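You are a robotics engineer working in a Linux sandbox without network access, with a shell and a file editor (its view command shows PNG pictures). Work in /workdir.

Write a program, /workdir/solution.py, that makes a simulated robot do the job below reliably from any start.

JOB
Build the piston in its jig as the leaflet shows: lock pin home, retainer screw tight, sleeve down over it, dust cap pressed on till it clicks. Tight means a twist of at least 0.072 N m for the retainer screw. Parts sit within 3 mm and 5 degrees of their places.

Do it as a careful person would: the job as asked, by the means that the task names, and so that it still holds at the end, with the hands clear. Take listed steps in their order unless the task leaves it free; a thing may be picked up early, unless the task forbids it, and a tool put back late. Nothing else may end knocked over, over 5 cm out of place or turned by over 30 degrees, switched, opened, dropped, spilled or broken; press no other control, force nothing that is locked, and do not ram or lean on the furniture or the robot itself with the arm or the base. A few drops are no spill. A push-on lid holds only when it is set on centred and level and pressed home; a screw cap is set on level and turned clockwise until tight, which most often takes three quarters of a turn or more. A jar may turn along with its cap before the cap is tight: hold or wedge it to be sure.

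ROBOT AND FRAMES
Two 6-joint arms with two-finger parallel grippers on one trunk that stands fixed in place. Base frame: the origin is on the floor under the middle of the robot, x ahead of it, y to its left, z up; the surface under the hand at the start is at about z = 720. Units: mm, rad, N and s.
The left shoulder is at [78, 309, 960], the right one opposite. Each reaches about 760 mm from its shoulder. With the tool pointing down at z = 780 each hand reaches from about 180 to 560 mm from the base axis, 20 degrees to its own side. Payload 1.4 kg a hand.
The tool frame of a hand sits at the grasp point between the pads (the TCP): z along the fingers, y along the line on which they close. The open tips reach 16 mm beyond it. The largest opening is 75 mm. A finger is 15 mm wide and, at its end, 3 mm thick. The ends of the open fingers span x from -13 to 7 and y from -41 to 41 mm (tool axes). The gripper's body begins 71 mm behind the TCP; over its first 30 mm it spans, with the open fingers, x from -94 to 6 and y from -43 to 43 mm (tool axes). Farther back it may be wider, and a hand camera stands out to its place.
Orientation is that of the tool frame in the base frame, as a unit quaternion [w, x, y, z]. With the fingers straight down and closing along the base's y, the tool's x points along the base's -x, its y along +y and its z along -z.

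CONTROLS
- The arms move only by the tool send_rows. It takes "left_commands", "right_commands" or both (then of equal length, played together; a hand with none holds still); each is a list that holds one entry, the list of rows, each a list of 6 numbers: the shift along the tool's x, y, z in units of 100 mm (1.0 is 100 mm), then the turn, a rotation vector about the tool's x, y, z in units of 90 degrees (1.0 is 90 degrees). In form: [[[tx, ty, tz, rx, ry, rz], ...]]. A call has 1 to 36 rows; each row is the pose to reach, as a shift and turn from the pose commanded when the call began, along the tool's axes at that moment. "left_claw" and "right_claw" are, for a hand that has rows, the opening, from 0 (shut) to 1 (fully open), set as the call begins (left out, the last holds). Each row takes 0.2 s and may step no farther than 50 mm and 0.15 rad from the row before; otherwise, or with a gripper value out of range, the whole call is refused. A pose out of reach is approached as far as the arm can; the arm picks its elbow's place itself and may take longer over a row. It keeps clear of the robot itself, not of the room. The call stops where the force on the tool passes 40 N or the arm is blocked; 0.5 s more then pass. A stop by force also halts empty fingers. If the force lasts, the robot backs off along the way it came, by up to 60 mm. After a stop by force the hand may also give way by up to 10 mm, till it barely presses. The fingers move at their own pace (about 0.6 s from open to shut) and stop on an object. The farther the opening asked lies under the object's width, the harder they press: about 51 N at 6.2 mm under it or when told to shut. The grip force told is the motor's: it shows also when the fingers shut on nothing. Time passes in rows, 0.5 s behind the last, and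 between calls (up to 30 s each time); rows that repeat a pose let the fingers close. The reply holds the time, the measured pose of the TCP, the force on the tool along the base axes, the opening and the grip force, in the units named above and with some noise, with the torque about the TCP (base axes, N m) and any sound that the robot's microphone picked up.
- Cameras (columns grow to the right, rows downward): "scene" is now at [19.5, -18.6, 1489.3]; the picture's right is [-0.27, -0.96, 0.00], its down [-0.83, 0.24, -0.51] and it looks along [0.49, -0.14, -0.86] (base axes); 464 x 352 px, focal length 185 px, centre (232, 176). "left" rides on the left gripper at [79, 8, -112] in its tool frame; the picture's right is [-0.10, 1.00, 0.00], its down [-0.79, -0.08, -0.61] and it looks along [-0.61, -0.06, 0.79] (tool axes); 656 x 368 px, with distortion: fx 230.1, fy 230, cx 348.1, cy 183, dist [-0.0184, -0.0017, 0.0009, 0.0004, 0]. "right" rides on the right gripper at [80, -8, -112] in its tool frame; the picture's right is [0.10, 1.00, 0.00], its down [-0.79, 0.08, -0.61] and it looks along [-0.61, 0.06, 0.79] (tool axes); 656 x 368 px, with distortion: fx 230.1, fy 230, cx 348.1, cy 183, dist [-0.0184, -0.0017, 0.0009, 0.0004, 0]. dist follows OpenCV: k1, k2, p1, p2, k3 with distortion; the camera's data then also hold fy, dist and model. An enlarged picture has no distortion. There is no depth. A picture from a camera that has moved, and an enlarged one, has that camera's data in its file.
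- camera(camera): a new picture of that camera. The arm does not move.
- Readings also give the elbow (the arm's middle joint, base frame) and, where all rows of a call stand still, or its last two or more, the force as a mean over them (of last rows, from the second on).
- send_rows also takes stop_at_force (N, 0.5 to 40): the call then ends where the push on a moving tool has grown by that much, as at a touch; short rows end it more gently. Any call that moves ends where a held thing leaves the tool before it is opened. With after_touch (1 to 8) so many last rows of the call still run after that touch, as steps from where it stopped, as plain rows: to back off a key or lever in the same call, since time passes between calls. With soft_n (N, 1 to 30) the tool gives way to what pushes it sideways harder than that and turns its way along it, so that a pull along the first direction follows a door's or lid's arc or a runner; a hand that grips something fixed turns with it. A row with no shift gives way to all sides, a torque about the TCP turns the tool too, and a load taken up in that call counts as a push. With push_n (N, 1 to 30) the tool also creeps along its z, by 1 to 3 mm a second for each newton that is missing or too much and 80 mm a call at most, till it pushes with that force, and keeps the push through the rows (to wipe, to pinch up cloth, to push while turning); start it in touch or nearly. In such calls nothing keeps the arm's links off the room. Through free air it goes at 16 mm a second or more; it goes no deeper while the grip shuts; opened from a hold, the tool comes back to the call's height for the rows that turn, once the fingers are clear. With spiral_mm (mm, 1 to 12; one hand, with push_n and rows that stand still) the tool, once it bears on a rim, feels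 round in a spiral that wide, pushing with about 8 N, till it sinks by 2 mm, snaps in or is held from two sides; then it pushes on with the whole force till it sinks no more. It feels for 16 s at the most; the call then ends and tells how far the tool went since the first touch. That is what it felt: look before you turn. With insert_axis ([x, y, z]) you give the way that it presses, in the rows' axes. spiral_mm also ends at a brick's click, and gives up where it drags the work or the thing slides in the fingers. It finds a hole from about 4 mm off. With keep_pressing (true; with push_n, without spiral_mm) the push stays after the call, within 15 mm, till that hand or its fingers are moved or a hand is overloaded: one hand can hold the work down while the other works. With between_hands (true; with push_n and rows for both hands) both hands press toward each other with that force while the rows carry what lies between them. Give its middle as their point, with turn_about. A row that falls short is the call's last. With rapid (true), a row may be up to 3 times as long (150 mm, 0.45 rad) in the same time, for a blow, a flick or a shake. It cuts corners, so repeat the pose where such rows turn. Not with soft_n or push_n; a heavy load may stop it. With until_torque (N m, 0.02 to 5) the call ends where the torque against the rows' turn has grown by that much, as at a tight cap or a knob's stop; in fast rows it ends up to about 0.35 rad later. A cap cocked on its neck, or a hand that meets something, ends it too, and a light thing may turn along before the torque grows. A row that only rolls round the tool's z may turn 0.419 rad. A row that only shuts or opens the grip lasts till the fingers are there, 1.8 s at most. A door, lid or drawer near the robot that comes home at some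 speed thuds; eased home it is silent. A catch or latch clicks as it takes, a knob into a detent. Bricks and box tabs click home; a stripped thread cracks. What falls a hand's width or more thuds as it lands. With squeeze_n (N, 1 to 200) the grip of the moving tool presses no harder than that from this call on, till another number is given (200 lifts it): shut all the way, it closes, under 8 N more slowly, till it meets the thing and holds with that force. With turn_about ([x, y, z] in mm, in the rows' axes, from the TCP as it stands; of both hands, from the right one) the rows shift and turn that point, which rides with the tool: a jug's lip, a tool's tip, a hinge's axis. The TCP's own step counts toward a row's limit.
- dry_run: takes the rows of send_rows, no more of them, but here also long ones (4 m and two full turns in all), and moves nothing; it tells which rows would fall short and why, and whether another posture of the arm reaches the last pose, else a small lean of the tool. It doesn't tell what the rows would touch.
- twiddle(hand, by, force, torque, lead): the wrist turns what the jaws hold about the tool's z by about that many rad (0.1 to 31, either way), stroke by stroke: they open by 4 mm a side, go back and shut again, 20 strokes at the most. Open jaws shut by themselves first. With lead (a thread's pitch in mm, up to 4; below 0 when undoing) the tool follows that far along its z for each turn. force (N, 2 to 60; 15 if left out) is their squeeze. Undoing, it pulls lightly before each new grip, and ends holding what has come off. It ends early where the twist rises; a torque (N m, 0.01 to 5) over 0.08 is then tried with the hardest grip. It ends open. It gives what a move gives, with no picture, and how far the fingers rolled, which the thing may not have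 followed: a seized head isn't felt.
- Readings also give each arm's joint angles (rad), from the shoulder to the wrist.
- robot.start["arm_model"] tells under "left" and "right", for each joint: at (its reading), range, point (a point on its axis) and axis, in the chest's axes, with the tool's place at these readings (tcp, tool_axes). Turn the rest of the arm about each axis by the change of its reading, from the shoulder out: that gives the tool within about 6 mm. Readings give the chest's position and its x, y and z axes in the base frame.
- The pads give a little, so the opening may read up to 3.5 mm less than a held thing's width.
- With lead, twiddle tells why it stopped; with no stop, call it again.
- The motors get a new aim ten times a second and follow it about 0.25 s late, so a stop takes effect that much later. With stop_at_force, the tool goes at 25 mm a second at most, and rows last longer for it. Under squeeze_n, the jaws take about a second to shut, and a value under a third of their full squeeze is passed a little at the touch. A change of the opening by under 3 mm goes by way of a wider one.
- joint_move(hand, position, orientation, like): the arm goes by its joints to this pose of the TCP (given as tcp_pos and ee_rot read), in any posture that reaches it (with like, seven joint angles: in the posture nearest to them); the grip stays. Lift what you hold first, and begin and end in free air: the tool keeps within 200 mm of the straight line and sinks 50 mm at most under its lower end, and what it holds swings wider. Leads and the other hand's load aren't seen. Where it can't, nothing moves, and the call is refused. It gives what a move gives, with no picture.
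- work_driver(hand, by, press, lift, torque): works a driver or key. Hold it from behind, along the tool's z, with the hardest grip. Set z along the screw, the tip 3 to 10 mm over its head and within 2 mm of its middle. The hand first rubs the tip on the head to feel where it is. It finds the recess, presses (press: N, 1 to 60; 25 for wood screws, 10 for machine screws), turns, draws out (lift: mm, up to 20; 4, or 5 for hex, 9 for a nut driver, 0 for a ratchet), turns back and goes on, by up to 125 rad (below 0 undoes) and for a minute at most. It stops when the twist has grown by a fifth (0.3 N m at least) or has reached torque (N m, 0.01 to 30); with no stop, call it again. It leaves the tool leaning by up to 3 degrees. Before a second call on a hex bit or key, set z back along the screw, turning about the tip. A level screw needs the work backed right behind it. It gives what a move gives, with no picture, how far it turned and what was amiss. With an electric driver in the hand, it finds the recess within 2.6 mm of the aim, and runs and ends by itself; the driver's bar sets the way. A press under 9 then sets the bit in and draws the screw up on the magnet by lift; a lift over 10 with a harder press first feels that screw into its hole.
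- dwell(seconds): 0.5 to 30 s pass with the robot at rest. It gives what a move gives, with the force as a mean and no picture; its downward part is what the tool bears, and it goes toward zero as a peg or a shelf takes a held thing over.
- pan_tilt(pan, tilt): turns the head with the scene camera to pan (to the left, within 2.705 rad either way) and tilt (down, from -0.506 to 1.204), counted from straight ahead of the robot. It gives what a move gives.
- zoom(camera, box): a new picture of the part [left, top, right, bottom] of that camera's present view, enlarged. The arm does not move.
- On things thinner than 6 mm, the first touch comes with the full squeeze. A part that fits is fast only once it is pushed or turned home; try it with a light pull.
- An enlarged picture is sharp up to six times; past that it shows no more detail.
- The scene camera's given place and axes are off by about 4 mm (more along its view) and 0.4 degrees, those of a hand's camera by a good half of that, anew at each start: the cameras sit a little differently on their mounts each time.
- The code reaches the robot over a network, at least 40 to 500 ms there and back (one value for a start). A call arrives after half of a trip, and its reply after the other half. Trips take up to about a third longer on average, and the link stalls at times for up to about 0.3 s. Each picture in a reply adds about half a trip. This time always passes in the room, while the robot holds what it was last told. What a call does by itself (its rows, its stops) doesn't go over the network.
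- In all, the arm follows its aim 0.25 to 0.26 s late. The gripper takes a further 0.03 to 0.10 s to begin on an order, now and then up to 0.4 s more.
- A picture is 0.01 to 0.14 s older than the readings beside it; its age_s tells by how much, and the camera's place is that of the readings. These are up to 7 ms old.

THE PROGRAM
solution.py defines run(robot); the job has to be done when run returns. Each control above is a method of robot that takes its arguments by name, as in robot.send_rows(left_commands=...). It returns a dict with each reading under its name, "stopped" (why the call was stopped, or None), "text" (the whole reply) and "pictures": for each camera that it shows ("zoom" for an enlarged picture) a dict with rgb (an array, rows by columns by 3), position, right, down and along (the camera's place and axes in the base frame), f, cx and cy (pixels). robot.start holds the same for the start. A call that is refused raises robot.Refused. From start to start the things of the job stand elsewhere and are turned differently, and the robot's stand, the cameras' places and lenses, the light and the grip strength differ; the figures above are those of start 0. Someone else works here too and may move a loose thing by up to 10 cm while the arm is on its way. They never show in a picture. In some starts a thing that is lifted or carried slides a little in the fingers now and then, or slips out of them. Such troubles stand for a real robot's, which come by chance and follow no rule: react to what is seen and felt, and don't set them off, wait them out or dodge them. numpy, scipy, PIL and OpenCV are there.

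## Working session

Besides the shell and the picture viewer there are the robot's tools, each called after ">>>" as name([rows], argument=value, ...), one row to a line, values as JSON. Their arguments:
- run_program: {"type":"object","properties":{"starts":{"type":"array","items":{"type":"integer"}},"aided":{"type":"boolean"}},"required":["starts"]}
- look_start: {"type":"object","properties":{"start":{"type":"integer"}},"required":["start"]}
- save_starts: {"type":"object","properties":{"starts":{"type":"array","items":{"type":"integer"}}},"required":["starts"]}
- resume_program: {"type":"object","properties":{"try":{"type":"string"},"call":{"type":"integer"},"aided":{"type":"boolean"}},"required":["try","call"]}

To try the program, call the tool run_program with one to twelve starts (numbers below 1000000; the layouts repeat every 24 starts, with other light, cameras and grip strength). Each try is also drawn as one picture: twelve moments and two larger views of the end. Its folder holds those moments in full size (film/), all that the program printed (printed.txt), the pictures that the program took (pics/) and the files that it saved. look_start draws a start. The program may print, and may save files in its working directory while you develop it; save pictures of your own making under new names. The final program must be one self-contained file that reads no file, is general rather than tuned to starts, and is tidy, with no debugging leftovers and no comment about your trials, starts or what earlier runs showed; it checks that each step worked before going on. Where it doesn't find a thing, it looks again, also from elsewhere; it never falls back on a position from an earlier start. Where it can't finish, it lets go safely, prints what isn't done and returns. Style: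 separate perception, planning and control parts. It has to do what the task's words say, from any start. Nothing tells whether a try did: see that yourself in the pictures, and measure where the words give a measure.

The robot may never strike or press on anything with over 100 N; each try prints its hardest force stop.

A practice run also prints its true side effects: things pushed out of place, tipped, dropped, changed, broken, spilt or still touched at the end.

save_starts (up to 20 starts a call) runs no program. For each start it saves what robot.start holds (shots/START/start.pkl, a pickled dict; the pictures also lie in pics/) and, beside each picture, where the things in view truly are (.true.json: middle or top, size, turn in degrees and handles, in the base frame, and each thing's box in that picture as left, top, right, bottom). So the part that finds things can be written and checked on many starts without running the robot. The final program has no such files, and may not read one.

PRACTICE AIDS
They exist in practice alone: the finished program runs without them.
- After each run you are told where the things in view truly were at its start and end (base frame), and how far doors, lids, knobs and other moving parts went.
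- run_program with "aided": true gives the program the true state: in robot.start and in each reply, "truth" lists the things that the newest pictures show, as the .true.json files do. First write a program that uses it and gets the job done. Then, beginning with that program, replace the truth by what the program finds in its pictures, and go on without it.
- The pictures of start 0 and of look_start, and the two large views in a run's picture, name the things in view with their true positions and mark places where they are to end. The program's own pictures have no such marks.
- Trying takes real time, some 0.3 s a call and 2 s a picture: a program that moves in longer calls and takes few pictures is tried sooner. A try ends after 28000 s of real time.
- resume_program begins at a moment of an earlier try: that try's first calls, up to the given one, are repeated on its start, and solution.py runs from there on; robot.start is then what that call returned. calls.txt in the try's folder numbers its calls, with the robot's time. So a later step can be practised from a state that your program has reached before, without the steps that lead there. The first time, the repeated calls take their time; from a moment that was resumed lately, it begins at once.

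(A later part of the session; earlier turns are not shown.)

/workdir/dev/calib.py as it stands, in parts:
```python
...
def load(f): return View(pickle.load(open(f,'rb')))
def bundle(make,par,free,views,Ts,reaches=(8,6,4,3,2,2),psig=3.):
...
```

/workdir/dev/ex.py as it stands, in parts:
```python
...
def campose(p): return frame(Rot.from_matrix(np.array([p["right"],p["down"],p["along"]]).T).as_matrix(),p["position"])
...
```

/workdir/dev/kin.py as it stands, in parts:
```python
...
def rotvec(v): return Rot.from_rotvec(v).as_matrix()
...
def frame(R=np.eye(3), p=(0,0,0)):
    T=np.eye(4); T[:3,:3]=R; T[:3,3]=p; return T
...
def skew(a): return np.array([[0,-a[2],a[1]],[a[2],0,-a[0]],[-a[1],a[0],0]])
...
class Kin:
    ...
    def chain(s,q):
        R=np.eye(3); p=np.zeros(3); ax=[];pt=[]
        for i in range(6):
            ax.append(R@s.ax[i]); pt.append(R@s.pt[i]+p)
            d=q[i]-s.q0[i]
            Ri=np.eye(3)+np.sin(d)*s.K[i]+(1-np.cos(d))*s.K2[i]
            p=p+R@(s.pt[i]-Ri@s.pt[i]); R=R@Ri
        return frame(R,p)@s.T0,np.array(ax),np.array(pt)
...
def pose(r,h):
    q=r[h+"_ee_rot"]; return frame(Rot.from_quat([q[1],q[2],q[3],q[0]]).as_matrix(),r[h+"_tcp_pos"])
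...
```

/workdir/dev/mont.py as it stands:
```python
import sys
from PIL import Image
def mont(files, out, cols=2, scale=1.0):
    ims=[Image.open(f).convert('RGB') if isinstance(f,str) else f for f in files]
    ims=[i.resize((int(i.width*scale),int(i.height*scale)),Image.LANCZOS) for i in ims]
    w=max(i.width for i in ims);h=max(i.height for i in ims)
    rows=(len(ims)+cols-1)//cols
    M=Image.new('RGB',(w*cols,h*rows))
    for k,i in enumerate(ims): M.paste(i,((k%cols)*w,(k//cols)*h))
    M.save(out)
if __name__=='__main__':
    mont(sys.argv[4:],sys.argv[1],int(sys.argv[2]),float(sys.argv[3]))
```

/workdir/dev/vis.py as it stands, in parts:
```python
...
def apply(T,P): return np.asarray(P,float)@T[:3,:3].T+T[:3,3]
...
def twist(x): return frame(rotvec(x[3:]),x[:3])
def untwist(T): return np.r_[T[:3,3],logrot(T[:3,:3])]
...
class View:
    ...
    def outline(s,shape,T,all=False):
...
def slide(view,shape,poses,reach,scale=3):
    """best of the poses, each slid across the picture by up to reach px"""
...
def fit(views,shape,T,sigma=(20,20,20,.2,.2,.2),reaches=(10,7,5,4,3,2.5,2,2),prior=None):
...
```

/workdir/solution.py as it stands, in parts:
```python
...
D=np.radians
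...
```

>>> run_program(starts=[4,10,6], aided=true)

```text
start 4: the program ran to its end; ended at 400 s after 246 calls; force stops 0; side effects: none; picture: runs/007_start4/film.png
truly, at the start (base frame, mm): piston rod middle [714.0, 178.0, 741.0], turned -143.0 degrees; lock pin middle [397.0, -10.0, 729.0], turned -172.0 degrees; cup seal middle [416.0, -287.0, 745.0], turned -97.0 degrees; cup retainer middle [407.0, -366.0, 745.0], turned -97.0 degrees; flanged sleeve middle [473.0, 316.0, 746.0], turned -46.0 degrees; retainer screw middle [522.0, -408.0, 728.0], turned 131.0 degrees; dust cap middle [468.0, 115.0, 730.0], turned 26.0 degrees; white seal board middle [413.0, -312.0, 733.0], turned -97.0 degrees; electric cross screwdriver middle [599.0, -350.0, 879.0], turned -90.0 degrees; way bar (green end pushed in: it drives in; red: o middle [594.0, -350.0, 828.0], slid to 5.0 (shut -5.0, open 5.0); electric cross screwdriver shaft middle [600.0, -350.0, 775.0], turned to -0.0 degrees (shut 0.0, open 360.0)
truly, at the end (base frame, mm): piston rod middle [714.0, 178.0, 741.0], turned -143.0 degrees; lock pin middle [397.0, -10.0, 729.0], turned -172.0 degrees; cup seal middle [416.0, -287.0, 745.0], turned -97.0 degrees; cup retainer middle [407.0, -366.0, 745.0], turned -97.0 degrees; flanged sleeve middle [473.0, 316.0, 746.0], turned -46.0 degrees; retainer screw middle [522.0, -408.0, 728.0], turned 131.0 degrees; dust cap middle [468.0, 115.0, 730.0], turned 26.0 degrees; white seal board middle [413.0, -312.0, 733.0], turned -97.0 degrees; electric cross screwdriver middle [599.0, -350.0, 879.0], turned -90.0 degrees; way bar (green end pushed in: it drives in; red: o middle [594.0, -350.0, 828.0], slid to 5.0 (shut -5.0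, open 5.0); electric cross screwdriver shaft middle [600.0, -350.0, 775.0], turned to -0.0 degrees (shut 0.0, open 360.0)
truly, parts that move: way bar (green end pushed in: it drives in; red: o slides from -5 (shut) to 5 (open) mm: 5 at the start, 5 to 5 on the way, 5 at the end; electric cross screwdriver shaft turns from 0 (shut) to 360 (open) degrees: -0 at the start, -0 to -0 on the way, -0 at the end
75.0
45.1
23.3
0.1
75.0
45.0
23.1
0.0

start 10: the program ran to its end; ended at 358 s after 246 calls; force stops 0; side effects: none; picture: runs/007_start10/film.png
truly, at the start (base frame, mm): piston rod middle [246.0, 124.0, 741.0], turned -7.0 degrees; lock pin middle [568.0, -62.0, 729.0], turned -8.0 degrees; cup seal middle [399.0, -215.0, 745.0], turned -108.0 degrees; cup retainer middle [373.0, -291.0, 745.0], turned -108.0 degrees; flanged sleeve middle [363.0, 294.0, 746.0], turned -127.0 degrees; dust cap middle [646.0, 360.0, 730.0], turned 134.0 degrees; piston fork middle [530.0, 200.0, 758.0], turned -90.0 degrees; electric cross screwdriver middle [549.0, -250.0, 879.0], turned -90.0 degrees; white seal board middle [391.0, -239.0, 733.0], turned -108.0 degrees; way bar (green end pushed in: it drives in; red: o middle [544.0, -250.0, 828.0], slid to 5.0 (shut -5.0, open 5.0); electric cross screwdriver shaft middle [550.0, -250.0, 775.0], turned to -0.0 degrees (shut 0.0, open 360.0)
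truly, at the end (base frame, mm): piston rod middle [246.0, 124.0, 741.0], turned -7.0 degrees; lock pin middle [568.0, -62.0, 729.0], turned -8.0 degrees; cup seal middle [399.0, -215.0, 745.0], turned -108.0 degrees; cup retainer middle [373.0, -291.0, 745.0], turned -108.0 degrees; flanged sleeve middle [363.0, 294.0, 746.0], turned -127.0 degrees; dust cap middle [646.0, 360.0, 730.0], turned 134.0 degrees; white seal board middle [391.0, -239.0, 733.0], turned -108.0 degrees; electric cross screwdriver middle [549.0, -250.0, 879.0], turned -90.0 degrees; way bar (green end pushed in: it drives in; red: o middle [544.0, -250.0, 828.0], slid to 5.0 (shut -5.0, open 5.0); electric cross screwdriver shaft middle [550.0, -250.0, 775.0], turned to -0.0 degrees (shut 0.0, open 360.0); piston fork middle [530.0, 200.0, 758.0], turned -90.0 degrees
truly, parts that move: way bar (green end pushed in: it drives in; red: o slides from -5 (shut) to 5 (open) mm: 5 at the start, 5 to 5 on the way, 5 at the end; electric cross screwdriver shaft turns from 0 (shut) to 360 (open) degrees: -0 at the start, -0 to -0 on the way, -0 at the end
74.7
45.0
23.2
0.0
74.9
44.9
22.9
0.2

start 6: the program ran to its end; ended at 393 s after 246 calls; force stops 0; side effects: none; picture: runs/007_start6/film.png
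truly, at the start (base frame, mm): piston rod middle [519.0, -216.0, 741.0], turned -5.0 degrees; lock pin middle [343.0, -70.0, 729.0], turned 22.0 degrees; cup seal middle [295.0, -239.0, 745.0], turned -87.0 degrees; cup retainer middle [300.0, -319.0, 745.0], turned -87.0 degrees; flanged sleeve middle [327.0, 184.0, 746.0], turned -169.0 degrees; dust cap middle [570.0, 197.0, 730.0], turned -14.0 degrees; white seal board middle [297.0, -264.0, 733.0], turned -87.0 degrees; electric cross screwdriver middle [549.0, -350.0, 879.0], turned -90.0 degrees; way bar (green end pushed in: it drives in; red: o middle [544.0, -350.0, 828.0], slid to 5.0 (shut -5.0, open 5.0); electric cross screwdriver shaft middle [550.0, -350.0, 775.0], turned to -0.0 degrees (shut 0.0, open 360.0); piston fork middle [530.0, 100.0, 758.0], turned -90.0 degrees
truly, at the end (base frame, mm): piston rod middle [519.0, -216.0, 741.0], turned -5.0 degrees; lock pin middle [343.0, -70.0, 729.0], turned 22.0 degrees; cup seal middle [295.0, -239.0, 745.0], turned -87.0 degrees; cup retainer middle [300.0, -319.0, 745.0], turned -87.0 degrees; flanged sleeve middle [327.0, 184.0, 746.0], turned -169.0 degrees; dust cap middle [570.0, 197.0, 730.0], turned -14.0 degrees; white seal board middle [297.0, -264.0, 733.0], turned -87.0 degrees; electric cross screwdriver middle [549.0, -350.0, 879.0], turned -90.0 degrees; way bar (green end pushed in: it drives in; red: o middle [544.0, -350.0, 828.0], slid to 5.0 (shut -5.0, open 5.0); electric cross screwdriver shaft middle [550.0, -350.0, 775.0], turned to -0.0 degrees (shut 0.0, open 360.0)
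truly, parts that move: way bar (green end pushed in: it drives in; red: o slides from -5 (shut) to 5 (open) mm: 5 at the start, 5 to 5 on the way, 5 at the end; electric cross screwdriver shaft turns from 0 (shut) to 360 (open) degrees: -0 at the start, -0 to -0 on the way, -0 at the end
74.9
45.1
23.3
0.0
75.0
44.8
22.9
0.0
```

```bash
ls /workdir/runs
```

```text
002_start1
003_start1
005_start4
006_start4
007_start10
007_start4
007_start6
```

```bash
cd /workdir/dev; cat > a1.py <<'EOF'
from calib import *; from jigm import *
import glob,time
np.set_printoptions(precision=2,suppress=True,linewidth=150)
JP.update(px0=-62.5,px1=50.6,pz=9.05,bx=30.72,by=34.94,bz=56.64,hz=32.34,ro=9.15,ri=5.46,pr=23.72,top=78.86,sl=7.66,lx0=-59.7,lx1=-47.82,ly=32.91,ch=0.19)
sh=jig(JP); out={}
for run,J in (('4',[531,-100,720]),('10',[481,0,720]),('6',[481,-100,720])):
    T0=frame(p=J)
    for f in sorted(glob.glob(f'../runs/007_start{run}/[lr]*[t][0-9][0-9].pkl'))+[f'../runs/007_start{run}/s_jig.pkl']:
        v=load(f)
        c=[frame(rotvec(v.pose[:3,2]*a),T0[:3,3]) for a in np.radians([-6,-3,0,3,6])]
        r=slide(v,sh,c,70)
        if not r: continue
        T,q,H=fit([v],sh,r[0][1],reaches=(14,12,10,8,6,4,3,2)); out[f]=(T,q,len(v.outline(sh,T)[0]))
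pickle.dump(out,open('a1.pkl','wb'))
print(np.sort([o[1] for o in out.values()]))
good=[f for f,o in out.items() if o[1]>0.75 and o[2]>330]
print(len(good))
sel=good[::4]
vs=[load(f) for f in sel]
par,Ts=bundle(jig,JP,[k for k in JP if k not in('py','sx0','sx1','sy','sr','sz')],vs,[out[f][0] for f in sel],reaches=(3,2,2))
EOF
time python3 a1.py; cd ../runs/007_start4; python3 ../../dev/mont.py /tmp/a.png 2 1 right_f10.png right_z10.png right_f3.png right_z3.png right_f0.png right_z0.png
```

```text
[0.57 0.65 0.82 0.83 0.86 0.86 0.86 0.87 0.87 0.88 0.88 0.88 0.88 0.89 0.89 0.89 0.89 0.89 0.89 0.89 0.9  0.9  0.9  0.9  0.9  0.9  0.91 0.91 0.91
 0.91 0.91 0.91 0.92 0.92 0.92 0.92 0.93 0.93 0.93 0.93 0.93 0.93 0.93 0.93 0.93 0.93 0.93 0.93 0.93 0.93 0.93 0.93 0.93 0.93 0.93 0.93 0.93 0.94
 0.94 0.94 0.94 0.94 0.94 0.94 0.94 0.94 0.94 0.94 0.94 0.94 0.94 0.94 0.94 0.94 0.94 0.94 0.94 0.95 0.95 0.95 0.95 0.95 0.95 0.95 0.95 0.95 0.95
 0.95 0.95 0.95 0.95 0.95 0.95 0.95 0.95 0.95 0.95 0.95 0.95 0.95 0.95 0.96 0.96 0.96 0.96 0.96 0.96 0.96 0.96 0.96 0.96 0.96 0.96 0.96 0.96 0.96
 0.96 0.96 0.96 0.96 0.96 0.96 0.96 0.96 0.96 0.96 0.96 0.96 0.96 0.96 0.96 0.96 0.97 0.97 0.97 0.97 0.97 0.97 0.97 0.97 0.97 0.97 0.97 0.97 0.97
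 0.97 0.97 0.97 0.97 0.97 0.97 0.97 0.97 0.97 0.97 0.97 0.97 0.97 0.97 0.98 0.98 0.98 0.98 0.98 0.98 0.98 0.98 0.98 0.98 0.98 0.98 0.98 0.98 0.98
 0.98 0.98 0.98 0.98 0.98 0.98 0.98 0.98 0.98 0.98 0.98 0.98 0.98 0.98 0.98 0.99 0.99 0.99 0.99 0.99 0.99 0.99 0.99 0.99 0.99 0.99 0.99 0.99 0.99
 0.99 0.99 0.99 0.99 0.99 0.99 0.99 0.99 0.99 0.99 0.99 0.99 1.   1.   1.   1.  ]
216
px0=-62.47(0.03) px1=50.58(0.05) pz=9.11(0.10) bx=30.84(0.02) by=34.96(0.02) bz=56.69(0.11) hz=32.48(0.11) ro=9.17(0.03) ri=5.36(0.03) pr=23.75(0.02) top=78.96(0.11) sl=7.74(0.02) lx0=-59.81(0.03) lx1=-47.98(0.03) ly=32.96(0.03) ch=0.05(0.04)
inl [0.87 0.93 0.94 0.9  0.94 0.88 0.85 0.91 0.9  0.92 0.88 0.87 0.86 0.81 0.79 0.89 0.9  0.91 0.91 0.9  0.82 0.83 0.82 0.8  0.79 0.8  0.82 0.91 0.92
 0.93 0.89 0.82 0.83 0.9  0.87 0.75 0.87 0.76 0.88 0.92 0.93 0.86 0.91 0.85 0.79 0.89 0.94 0.9  0.86 0.88 0.96 0.86 0.92 0.95]
real	0m48.666s
user	0m55.251s
sys	0m1.229s
```

View /tmp/a.png

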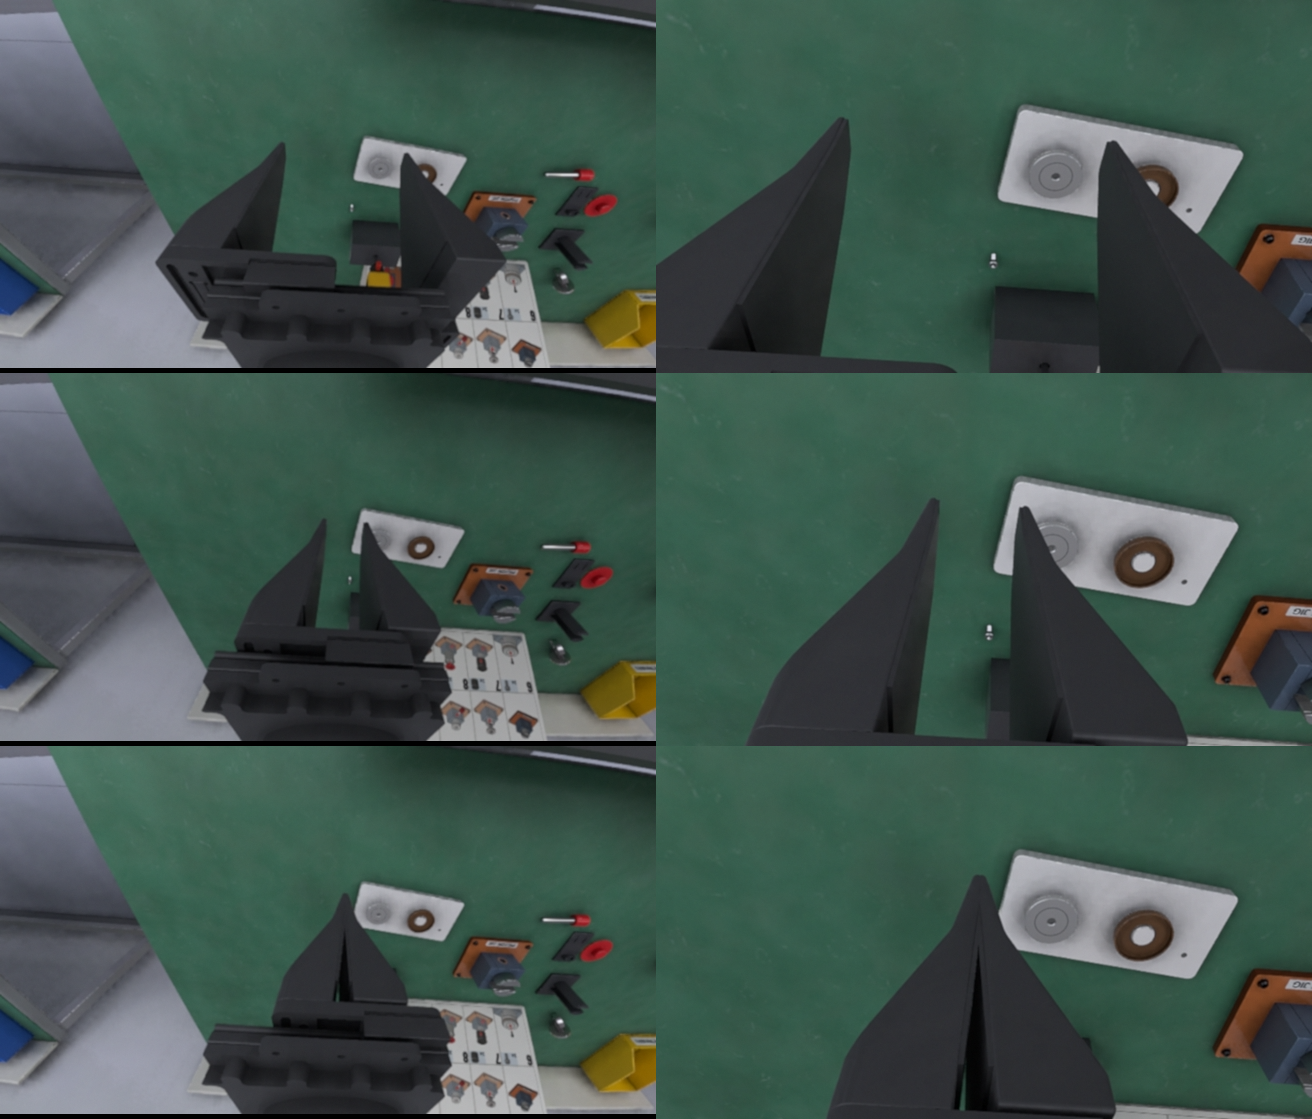

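```bash
cd /workdir/dev; cat > a2.py <<'EOF'
from calib import *; from jigm import *
import glob,time
np.set_printoptions(precision=2,suppress=True,linewidth=170)
JP.update(px0=-62.47,px1=50.58,pz=9.11,bx=30.84,by=34.96,bz=56.69,hz=32.48,ro=9.17,ri=5.36,pr=23.75,top=78.96,sl=7.74,lx0=-59.81,lx1=-47.98,ly=32.96,ch=0.05)
sh=jig(JP); out=pickle.load(open('a1.pkl','rb')); D=[]
for f,(T,q,n) in out.items():
    v=load(f); T,q,H=fit([v],sh,T,reaches=(4,3,2,2)); p=pickle.load(open(f,'rb')); del p['rgb']
    D.append(dict(f=f,T=T,q=q,H=H,pose=v.pose,p=p,run=f.split('start')[1].split('/')[0],hand='left' if 'left' in f else 'right' if 'right' in f else 'scene'))
pickle.dump(D,open('a2.pkl','wb'))
for d in D:
    if d['hand']=='scene': print(d['run'],untwist(d['T'])*[1,1,1,57.3,57.3,57.3],d['pose'][:3,3])
for run in ('4','10','6'):
  for h in ('left','right'):
    M=np.array([untwist(inv(d['p']['tool'])@d['pose']) for d in D if d['run']==run and d['hand']==h]); print(run,h,M.mean(0)*[1,1,1,57.3,57.3,57.3],M.std(0)*[1,1,1,57.3,57.3,57.3])
for d in D[:12]: print(untwist(d['T'])*[1,1,1,57.3,57.3,57.3],d['p']['q'])
EOF
python3 a2.py
```

```text
4 [529.68 -99.37 723.2   -0.01  -0.21  -0.15] [  25.3    3.  1492.9]
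10 [477.77   1.17 720.05   0.21  -0.07   0.08] [  11.3   15.2 1481.3]
6 [ 478.56 -103.9   718.83    0.17   -0.11   -0.16] [  23.8    2.6 1491.2]
4 left [  79.43    7.63 -111.75  -28.37  -31.4    91.89] [0.31 0.32 0.25 0.12 0.11 0.07]
4 right [  79.89   -7.7  -111.7   -30.54  -27.78   81.22] [0.44 0.61 0.31 0.1  0.1  0.1 ]
10 left [  79.63    7.93 -111.96  -28.4   -31.42   91.76] [0.31 0.26 0.24 0.08 0.1  0.06]
10 right [  79.49   -7.94 -111.17  -30.52  -27.71   81.13] [0.32 0.39 0.21 0.08 0.09 0.06]
6 left [  79.57    7.85 -112.06  -28.44  -31.47   91.83] [0.24 0.37 0.29 0.08 0.09 0.11]
6 right [  79.38   -7.71 -111.2   -30.56  -27.79   81.12] [0.33 0.42 0.3  0.15 0.07 0.11]
[ 519.37 -107.92  725.6    -1.24   -0.87   -0.66] [ 0.4   0.63  1.47  0.77  0.82 -1.22]
[ 524.8  -108.08  724.56   -0.55   -0.81   -0.56] [0.69 1.04 0.41 1.33 1.72 0.69]
[ 523.   -107.88  726.26   -0.78   -1.11   -0.65] [0.51 0.99 0.93 0.76 1.49 0.4 ]
[ 518.68 -109.67  726.29   -1.04   -0.68   -0.48] [ 1.07  0.35  2.08  0.04  1.9  -0.8 ]
[ 522.11 -108.    726.01   -0.83   -0.9    -0.22] [ 0.72  0.6   1.7   0.04  1.55 -0.17]
[ 526.05 -105.32  725.14   -0.67   -0.77   -0.36] [0.61 0.93 0.82 0.92 1.53 0.93]
[ 524.59 -106.44  726.06   -0.51   -0.94   -0.46] [0.68 0.58 1.44 0.66 1.7  1.22]
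[ 522.8  -106.54  723.79   -0.63   -0.64   -0.87] [0.41 0.9  0.94 1.   1.27 1.1 ]
[ 520.42 -108.95  726.23   -0.85   -0.89   -0.42] [ 0.93  0.89  1.28  0.31  2.06 -0.6 ]
[ 520.97 -108.08  725.7    -1.18   -0.89   -0.63] [ 0.46  0.99  0.95  0.71  0.86 -0.36]
[ 521.45 -105.72  725.15   -1.03   -1.57   -0.34] [ 0.33  0.92  0.94  1.01  0.71 -1.69]
[ 521.31 -106.86  725.86   -0.9    -0.51   -0.28] [ 0.86  0.57  1.62  0.16  1.68 -1.28]
```

```bash
cd /workdir/dev; cat > a3.py <<'EOF'
from calib import *; from ex import campose
np.set_printoptions(precision=2,suppress=True,linewidth=170)
S={s:pickle.load(open(f'../shots/{s}/start.pkl','rb')) for s in range(12)}
DG=np.array([1,1,1,57.3,57.3,57.3])
def mount(st,h):
    m=st['arm_model'][h]; Tt=frame(Rot.from_matrix(np.array(m['tool_axes']).T).as_matrix(),np.array(m['tcp'])+[0,0,960])
    return inv(Tt)@campose(st['pictures'][h])
MT={}
for h in ('left','right'):
    M=np.array([untwist(mount(S[s],h)) for s in S]); print(h,M.mean(0)*DG,M.std(0)*DG, [S[s]['pictures'][h]['f'] for s in S]); MT[h]=twist(M.mean(0))
D=[d for d in pickle.load(open('a2.pkl','rb')) if d['hand']!='scene' and d['q']>0.8]
JJ={'4':[531,-100,720],'10':[481,0,720],'6':[481,-100,720]}
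for d in D:
    h=d['hand']; K=d['K']=Kin(S[int(d['run'])],h); d['M']=mount(S[int(d['run'])],h)
    d['qq'],e=K.ik(d['pose']@inv(d['M']),d['p']['q'])
    d['C']=inv(d['T'])@d['pose']  # camera in jig frame
    Tt=frame(p=JJ[d['run']])@d['C']@inv(d['M'])
    qt,e=K.ik(Tt,d['qq']); d['dq']=qt-d['qq']; d['E']=untwist(inv(d['pose']@inv(d['M']))@Tt)
for run in JJ:
    for h in MT:
        dd=[d for d in D if d['run']==run and d['hand']==h]
        print(run,h,'dq',np.degrees(np.mean([d['dq'] for d in dd],0)),np.degrees(np.std([d['dq'] for d in dd],0)),'E',np.mean([d['E'] for d in dd],0)*DG,np.std([d['E'] for d in dd],0)*DG)
pickle.dump(D,open('a3.pkl','wb'))
EOF
python3 a3.py
```

```text
left [  79.53    7.75 -111.89  -28.46  -31.38   91.79] [0.21 0.21 0.16 0.06 0.04 0.06] [230.1, 230.1, 230.1, 230.1, 230.1, 230.1, 230.1, 230.1, 230.1, 230.1, 230.1, 230.1]
right [  79.49   -7.7  -111.3   -30.58  -27.73   81.12] [0.4  0.48 0.17 0.07 0.05 0.06] [230.1, 230.1, 230.1, 230.1, 230.1, 230.1, 230.1, 230.1, 230.1, 230.1, 230.1, 230.1]
4 left dq [-1.06  2.86 -4.65  2.98 -0.16 -0.54] [0.41 1.21 2.49 1.52 0.57 0.28] E [ 1.57  6.52  4.74 -0.11  0.75 -0.53] [7.28 4.64 3.48 0.77 0.45 0.44]
4 right dq [-0.17  3.74 -5.91  2.89  1.59 -0.06] [0.65 2.13 4.49 1.94 0.31 0.82] E [-5.99 -0.14  7.03  0.78  0.54  0.14] [6.09 6.72 2.65 0.99 1.39 0.45]
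10 left dq [-2.75  4.03 -6.06  4.6  -2.49  1.45] [0.7  2.13 4.66 2.07 0.69 0.79] E [ 4.83  4.48  5.24  1.11  1.04 -4.27] [10.88  5.3   8.    2.21  1.79  1.33]
10 right dq [-1.36  4.28 -6.28  4.55  0.78 -2.07] [0.63 2.27 4.83 2.28 0.47 0.62] E [ 2.39 -7.54  8.17  0.83  1.49 -0.98] [10.19  5.53  3.62  2.26  1.34  0.9 ]
6 left dq [-0.67  1.65 -3.14  1.21  0.35 -1.58] [0.31 1.65 3.27 1.61 0.48 0.4 ] E [-2.48  6.96  1.19 -0.49  0.1   1.08] [4.94 4.88 3.63 0.32 0.57 0.28]
6 right dq [-0.91  1.68 -1.96  0.17 -0.46 -1.06] [0.4  0.57 1.29 0.98 0.34 0.4 ] E [-1.64 -1.4   6.12  0.03  0.42 -0.2 ] [3.85 5.02 3.16 0.3  0.29 0.28]
```

```bash
cd /workdir/dev; cat > a4.py <<'EOF'
from calib import *; from ex import campose
import sys
np.set_printoptions(precision=2,suppress=True,linewidth=190)
DG=np.array([1,1,1,57.3,57.3,57.3])
D=pickle.load(open('a3.pkl','rb'))
MT={'left':twist(np.array([79.53,7.75,-111.89,-28.46,-31.38,91.79])/DG),'right':twist(np.array([79.49,-7.7,-111.3,-30.58,-27.73,81.12])/DG)}
JJ={'4':[531,-100,720],'10':[481,0,720],'6':[481,-100,720]}
def adj(T):
    R=T[:3,:3]; A=np.zeros((6,6)); A[:3,:3]=R; A[3:,3:]=R; A[:3,3:]=skew(T[:3,3])@R; return A
G=[(r,h) for r in JJ for h in MT]
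prev={}
for d in D:
    K=d['K']; d['M']=MT[d['hand']]
    d['qq'],e=K.ik(d['pose']@inv(d['M']),d['p']['q'])
    g=(d['run'],d['hand']); d['dir']=np.sign(d['qq']-prev.get(g,d['qq'])); prev[g]=d['qq']
    T,ax,pt=K.chain(d['qq'])
    # gravity torque of a unit mass at the hand, at j5 and at elbow
    def tq(P,n): return np.array([np.cross(P-pt[i],[0,0,-1])@ax[i]*(i<n) for i in range(6)])/1000
    d['g1']=tq(apply(T,[-35,0,-110]),6); d['g2']=tq(pt[3],3); d['g3']=tq(pt[2],2)
def solve(feat,show=True):
    # linearised: jig-frame error twist
    names={}; rows=[]
    x={}
    for it in range(3):
        rows=[]
        for d in D:
            g=(d['run'],d['hand']); F=feat(d,g)
            dq=sum(x.get(k,0)*v for k,v in F.items())
            Mx=np.array([x.get((g,'m',i),0) for i in range(6)]); Jx=np.array([x.get((d['run'],'J',i),0) for i in range(6)])
            T,ax,pt=d['K'].chain(d['qq']+dq); C=T@d['M']@twist(Mx)
            Jp=frame(p=JJ[d['run']])@twist(Jx); sc=x.get('scale',0)
            Cm=d['C'].copy(); Cm[:3,3]*=1+sc
            r=untwist(Cm@inv(inv(Jp)@C))
            Jq=adj(inv(Jp))@np.vstack([np.cross(pt,ax).T,ax.T])
            cols={k:Jq@v for k,v in F.items()}
            A=adj(inv(Jp)@C)
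            for i in range(6): cols[(g,'m',i)]=A[:,i]
            for i in (0,1,5): cols[(d['run'],'J',i)]=-np.eye(6)[i]
            cols['scale']=-np.r_[d['C'][:3,3],0,0,0]
            Cv=np.linalg.inv(d['H'])*1+np.diag([.2,.2,.2,.001,.001,.001])**2
            rows.append((cols,r,np.linalg.cholesky(np.linalg.inv(Cv)).T))
            for k in cols: names.setdefault(k,len(names))
        A=np.zeros((6*len(rows),len(names))); b=np.zeros(6*len(rows))
        for n,(cols,r,W) in enumerate(rows):
            for k,v in cols.items(): A[6*n:6*n+6,names[k]]=W@v
            b[6*n:6*n+6]=W@r
        sg=np.array([0.1 if k=='scale' else ([2.5]*3+[.005]*3)[k[2]] if k[1]=='m' else (3 if k[2]<3 else .002) if k[1]=='J' else 0.06 for k in names])
        x0=np.array([x.get(k,0) for k in names])
        dx=np.linalg.solve(A.T@A+np.diag(1/sg**2),A.T@b-x0/sg**2)
        x={k:x0[i]+dx[i] for k,i in names.items()}
    R=np.array([r[1] for r in rows]); print('rms',R.std(0)*DG,'chi',b.std(),'scale',x['scale'])
    return x,R
I=np.eye(6)
def off(d,g): return {(g,'o',i):I[i] for i in range(6)}
def grav(d,g): return {('G','g1',i):I[i]*d['g1'][i] for i in range(1,6)}|{('G','g2',i):I[i]*d['g2'][i] for i in (1,2)}
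def gravg(d,g): return {(g,'g1',i):I[i]*d['g1'][i] for i in range(1,6)}
def back(d,g): return {('G','b',i):I[i]*d['dir'][i] for i in range(6)}
def sgn(d,g): return {('G','s',i):I[i]*np.tanh(d['g1'][i]/0.01) for i in range(3,6)}
def lin(d,g): return {(g,'l',i):I[i]*(d['qq'][i]-[0,.8,1,1,1.57,0][i]) for i in range(6)}
def sinc(d,g): return {(g,'c',i):I[i]*np.cos(d['qq'][i]) for i in range(6)}|{(g,'s',i):I[i]*np.sin(d['qq'][i]) for i in range(6)}
if __name__=='__main__':
  for fs in ([off],[off,grav],[off,back],[off,grav,back],[off,grav,back,sgn],[off,grav,lin],[off,grav,back,lin],[off,grav,back,sgn,sinc]):
    print([f.__name__ for f in fs])
    x,R=solve(lambda d,g:{k:v for f in fs for k,v in f(d,g).items()})
    print({k[1:]:round(float(np.degrees(v)),2) for k,v in x.items() if k[0]=='G'})
    if len(fs) in (3,) and grav in fs:
        for g in G: print(g,np.degrees([x[(g,'o',i)] for i in range(6)]),np.array([x[(g,'m',i)] for i in range(6)])*DG,np.degrees([x.get((g,'l',i),0) for i in range(6)]))
        print([[round(x[(r,'J',i)],2) for i in (0,1,5)] for r in JJ])
EOF
python3 a4.py
```

```text
['off']
rms [0.95 1.11 0.85 0.44 0.31 0.23] chi 2.7519645685467493 scale 0.003473716098393336
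{}
['off', 'grav']
rms [0.88 1.11 0.81 0.41 0.3  0.22] chi 2.656572866489331 scale 0.0002560513231325606
{('g1', 1): 1.53, ('g1', 2): -2.23, ('g1', 3): 6.92, ('g1', 4): 4.15, ('g1', 5): 4.77, ('g2', 1): -0.16, ('g2', 2): 1.41}
['off', 'back']
rms [0.8  0.95 0.63 0.41 0.29 0.22] chi 2.2914790885380962 scale 0.0024101479663673326
{('b', 0): -0.12, ('b', 1): -0.08, ('b', 2): -0.03, ('b', 3): -0.04, ('b', 4): -0.07, ('b', 5): -0.07}
['off', 'grav', 'back']
rms [0.7  0.95 0.58 0.38 0.28 0.2 ] chi 2.178960225920488 scale -0.0009769965312996602
{('g1', 1): 1.6, ('g1', 2): -1.98, ('g1', 3): 6.27, ('g1', 4): 2.81, ('g1', 5): -3.58, ('g2', 1): -0.27, ('g2', 2): 1.85, ('b', 0): -0.12, ('b', 1): -0.09, ('b', 2): -0.02, ('b', 3): -0.02, ('b', 4): -0.08, ('b', 5): -0.08}
('4', 'left') [ 0.2   0.05 -0.33  0.52 -0.16  0.35] [ 1.16 -0.19 -1.89  0.15  0.12  0.05] [0. 0. 0. 0. 0. 0.]
('4', 'right') [ 0.19 -0.63  0.39  1.    1.87  0.89] [ 2.14  2.37  2.35 -0.1   0.06 -0.03] [0. 0. 0. 0. 0. 0.]
('10', 'left') [-1.51 -0.03  0.31  2.21 -2.74  3.15] [-2.16  0.35 -2.1   0.09  0.25  0.24] [0. 0. 0. 0. 0. 0.]
('10', 'right') [-0.12  0.04 -0.05  2.47  0.92 -0.74] [-0.44 -1.61 -2.67  0.08 -0.1  -0.07] [0. 0. 0. 0. 0. 0.]
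('6', 'left') [-0.33 -0.29  0.36 -1.17 -0.51 -1.32] [ 0.42  3.64 -1.36  0.32  0.28  0.22] [0. 0. 0. 0. 0. 0.]
('6', 'right') [-0.75 -0.82  0.55 -0.37 -0.88 -0.37] [ 1.58 -1.19  0.68  0.28 -0.2  -0.21] [0. 0. 0. 0. 0. 0.]
[[np.float64(-15.16), np.float64(-4.5), np.float64(-0.01)], [np.float64(-19.59), np.float64(-1.88), np.float64(0.0)], [np.float64(-9.06), np.float64(-1.18), np.float64(-0.01)]]
['off', 'grav', 'back', 'sgn']
rms [0.68 0.93 0.57 0.38 0.28 0.19] chi 2.122831304775063 scale -0.0007134221881587397
{('g1', 1): -0.39, ('g1', 2): 0.8, ('g1', 3): 3.73, ('g1', 4): -2.52, ('g1', 5): -0.59, ('g2', 1): 1.7, ('g2', 2): -1.18, ('b', 0): -0.13, ('b', 1): -0.09, ('b', 2): -0.01, ('b', 3): -0.01, ('b', 4): -0.08, ('b', 5): -0.08, ('s', 3): 0.1, ('s', 4): 0.16, ('s', 5): -0.05}
['off', 'grav', 'lin']
rms [0.84 1.06 0.76 0.44 0.3  0.22] chi 2.5306892317045304 scale -0.004340943979251207
{('g1', 1): 3.07, ('g1', 2): -4.27, ('g1', 3): 9.81, ('g1', 4): 5.63, ('g1', 5): 2.43, ('g2', 1): -6.31, ('g2', 2): 4.95}
('4', 'left') [ 0.09  1.02  1.13 -0.26  0.02  0.41] [ 1.15 -1.4  -0.87  0.13  0.11  0.04] [ 0.17  0.84 -0.06  0.44  0.14 -0.  ]
('4', 'right') [0.52 0.89 1.09 0.34 1.79 0.92] [ 2.46  3.01  3.07  0.02  0.02 -0.07] [-0.2   0.42 -0.47 -0.07  0.18  0.05]
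('10', 'left') [-1.49  0.93  1.82  1.46 -2.66  3.24] [-1.73 -0.64 -1.38  0.03  0.21  0.19] [ 0.25  1.01 -0.28  0.07  0.05 -0.14]
('10', 'right') [ 0.29  0.92  1.52  1.51  0.85 -0.62] [ 0.04 -1.87 -1.54  0.1  -0.18 -0.14] [-0.2   0.5  -0.48  0.   -0.22 -0.06]
('6', 'left') [-0.12  0.71  2.3  -2.38 -0.49 -1.17] [-0.09  4.34 -1.59  0.34  0.39  0.32] [-0.09  0.6  -0.55  0.1   0.12 -0.12]
('6', 'right') [-0.29  0.81  1.91 -1.43 -0.89 -0.27] [ 1.49  1.5  -0.27  0.45 -0.21 -0.22] [-0.15  0.99 -0.39  0.16  0.42  0.13]
[[np.float64(-16.34), np.float64(-2.23), np.float64(-0.0)], [np.float64(-22.96), np.float64(-0.75), np.float64(0.0)], [np.float64(-12.77), np.float64(0.48), np.float64(-0.0)]]
['off', 'grav', 'back', 'lin']
rms [0.65 0.91 0.53 0.41 0.29 0.18] chi 2.0377650502066786 scale -0.0019874742830116457
{('g1', 1): 3.63, ('g1', 2): -5.49, ('g1', 3): 11.06, ('g1', 4): 0.07, ('g1', 5): -1.64, ('g2', 1): -5.58, ('g2', 2): 5.39, ('b', 0): -0.13, ('b', 1): -0.08, ('b', 2): -0.02, ('b', 3): -0.03, ('b', 4): -0.08, ('b', 5): -0.07}
['off', 'grav', 'back', 'sgn', 'sinc']
rms [0.61 0.88 0.55 0.38 0.28 0.18] chi 1.9075293931466242 scale 0.0016993856530627986
{('g1', 1): 1.59, ('g1', 2): -3.04, ('g1', 3): 8.14, ('g1', 4): -3.52, ('g1', 5): -0.46, ('g2', 1): -3.87, ('g2', 2): 6.43, ('b', 0): -0.14, ('b', 1): -0.08, ('b', 2): -0.01, ('b', 3): -0.03, ('b', 4): -0.09, ('b', 5): -0.07, ('s', 3): 0.09, ('s', 4): 0.14, ('s', 5): -0.06}
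```

```bash
cd /workdir/dev; cat > a5.py <<'EOF'
from a4 import *
import a4
x,R=solve(lambda d,g:off(d,g)|grav(d,g)|back(d,g))
for d,r in list(zip(D,R))[36:72]: print(d['hand'][0],r*DG,d['qq'],d['dir'].astype(int),np.sqrt(np.diag(np.linalg.inv(d['H'])))[[0,3]]*[1,57], round(d['q'],2))
EOF
python3 a5.py
```

```text
rms [0.7  0.95 0.58 0.38 0.28 0.2 ] chi 2.178960225920488 scale -0.0009769965312996602
r [-0.8   1.15  0.47  0.09 -0.    0.23] [ 0.53  0.51  1.5   0.79  1.6  -0.43] [0 0 0 0 0 0] [0.23 0.2 ] 0.97
r [ 0.28 -0.73  0.19 -0.05 -0.43 -0.09] [ 0.23  0.26  1.97  0.24  1.11 -1.21] [-1 -1  1 -1 -1 -1] [0.14 0.31] 0.93
r [-0.29 -0.52 -0.23 -0.03  0.11  0.1 ] [ 0.12  0.28  2.02  0.18  0.9  -0.13] [-1  1  1 -1 -1  1] [0.36 0.26] 0.97
r [ 0.38 -0.59 -0.48  0.03  0.1   0.07] [-0.06  0.17  2.02  0.53  1.18  0.76] [-1 -1 -1  1  1  1] [0.31 0.23] 0.97
r [-0.11  0.69 -0.04  0.02 -0.12  0.2 ] [ 0.64  0.53  1.41  0.72  2.03 -0.44] [ 1  1 -1  1  1 -1] [0.19 0.21] 0.94
r [-0.41  1.5  -0.15  0.17 -0.01  0.22] [0.43 0.01 2.   0.45 1.88 0.07] [-1 -1  1 -1 -1  1] [0.34 0.2 ] 0.98
r [-0.39  0.08 -0.78  0.07  0.13  0.09] [ 0.4   0.07  2.24 -0.06  1.63  0.95] [-1  1  1 -1 -1  1] [0.39 0.2 ] 0.98
r [ 1.19 -0.77 -0.03  0.16 -0.28  0.07] [ 0.9   0.96  0.86  1.39  2.16 -0.83] [ 1  1 -1  1  1 -1] [0.23 0.2 ] 0.94
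r [-0.18  0.55 -0.75  0.13 -0.29  0.09] [ 0.69  0.39  1.67  0.81  1.82 -1.39] [-1 -1  1 -1 -1 -1] [0.19 0.21] 0.93
r [ 0.03 -0.63  0.05  0.04  0.01  0.01] [0.77 0.56 1.31 0.91 2.05 0.35] [ 1  1 -1  1  1  1] [0.42 0.21] 0.95
r [ 0.77 -0.79 -0.22  0.17 -0.13  0.03] [ 0.79  1.    0.96  0.9   2.32 -0.61] [ 1  1 -1 -1  1 -1] [0.16 0.2 ] 0.98
r [-0.8   0.21  0.16  0.17 -0.01 -0.01] [0.53 0.5  1.31 0.93 1.87 1.29] [-1 -1  1  1 -1  1] [0.23 0.2 ] 0.97
r [-0.6  -0.04  0.36  0.16 -0.24  0.15] [0.42 0.63 1.13 1.23 1.78 1.64] [-1  1 -1  1 -1  1] [0.18 0.21] 0.96
r [-0.07  1.31  1.06  0.18 -0.23 -0.19] [0.89 0.69 1.28 1.3  2.52 1.37] [ 1  1  1  1  1 -1] [0.66 0.22] 0.98
r [ 0.02  0.76 -0.54  0.12 -0.12  0.15] [ 0.6   0.46  1.73  0.53  1.74 -1.46] [-1 -1  1 -1 -1 -1] [0.14 0.22] 0.91
r [ 0.64 -0.43 -0.24  0.06 -0.27 -0.09] [ 0.48  0.28  2.06  0.32  1.54 -1.44] [-1 -1  1 -1 -1  1] [0.18 0.29] 0.97
r [ 0.57 -0.3  -0.93  0.13 -0.15  0.06] [ 0.62  0.32  1.97  0.55  1.66 -1.53] [ 1  1 -1  1  1 -1] [0.21 0.26] 0.96
r [ 0.29 -0.43 -0.26  0.08 -0.09  0.13] [ 0.81  0.64  1.52  0.56  2.3  -0.59] [ 1  1 -1  1  1  1] [0.21 0.2 ] 0.96
r [-0.27 -0.36  0.52  0.13 -0.03 -0.15] [0.81 0.86 1.18 0.87 2.31 0.66] [ 1  1 -1  1  1  1] [0.4  0.24] 0.97
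r [ 0.34  0.02 -0.15  0.07  0.08  0.03] [ 0.07  0.26  2.39 -0.4   1.29  1.47] [-1 -1  1 -1 -1  1] [0.28 0.29] 0.93
r [ 0.3  -0.65  0.57  0.18  0.45 -0.07] [0.25 1.   0.78 1.34 1.58 1.28] [ 1  1 -1  1  1 -1] [0.14 0.23] 0.87
r [ 0.23 -0.03  0.24  0.02 -0.25 -0.02] [ 0.42  0.89  1.    0.95  1.69 -0.14] [ 1 -1  1 -1  1 -1] [0.15 0.21] 0.95
r [-0.44  1.33 -0.27  0.03  0.06  0.32] [ 0.79  0.61  1.69  0.46  2.06 -0.43] [ 1 -1  1 -1  1 -1] [0.31 0.19] 0.97
r [ 0.57 -1.22 -0.03  0.12 -0.1  -0.  ] [ 0.51  0.3   2.12 -0.04  1.66 -0.85] [-1 -1  1 -1 -1 -1] [0.2  0.26] 0.95
r [-0.13 -0.34  0.6   0.19 -0.06 -0.21] [0.79 0.81 1.12 1.02 2.35 0.91] [ 1  1 -1  1  1  1] [0.53 0.26] 0.99
r [ 0.12 -0.35 -0.05 -0.02 -0.22 -0.02] [0.79 0.85 1.23 0.89 2.53 0.78] [ 1  1  1 -1  1 -1] [0.55 0.28] 0.96
r [-0.35  0.56 -0.2   0.07  0.06  0.17] [ 0.65  0.97  0.8   1.15  2.04 -0.66] [-1  1 -1  1 -1 -1] [0.14 0.22] 0.92
r [ 0.17 -0.48  0.07 -0.07 -0.02  0.  ] [ 0.29  0.45  1.88  0.12  1.43 -0.41] [-1 -1  1 -1 -1  1] [0.16 0.29] 0.99
r [-0.63  0.03  0.13 -0.06  0.19  0.18] [-0.09  0.06  2.58 -0.21  1.09  0.58] [-1 -1  1 -1 -1  1] [0.54 0.2 ] 0.98
r [-0.05  0.4   0.3   0.04 -0.13  0.05] [0.26 0.58 1.55 0.65 1.61 1.39] [ 1  1 -1  1  1  1] [0.2  0.31] 0.93
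r [-0.75  1.37  0.12 -0.16 -0.    0.3 ] [ 0.35 -0.23  2.71 -0.2   1.31 -1.1 ] [ 1 -1  1 -1 -1 -1] [0.42 0.27] 0.98
r [ 0.59 -0.03 -0.25  0.1   0.02  0.06] [ 0.7   0.99  0.79  1.35  1.89 -1.25] [ 1  1 -1  1  1 -1] [0.15 0.22] 0.96
r [-0.1  -0.03  0.31  0.03 -0.2  -0.01] [ 0.29  0.01  2.38 -0.13  1.46 -0.49] [-1 -1  1 -1 -1  1] [0.31 0.24] 0.99
r [ 0.45 -0.51  0.04  0.18  0.16 -0.09] [0.34 0.39 1.91 0.46 1.69 1.58] [ 1  1 -1  1  1  1] [0.21 0.21] 0.94
r [-1.68  2.26  0.44  0.11  0.18 -0.01] [1.03 0.5  1.77 0.78 2.54 1.84] [ 1  1 -1  1  1  1] [0.54 0.19] 0.97
l [ 1.03  1.06  1.15  0.13 -0.52 -0.01] [0.21 0.26 1.79 0.64 1.26 0.44] [0 0 0 0 0 0] [0.29 0.29] 0.98
```

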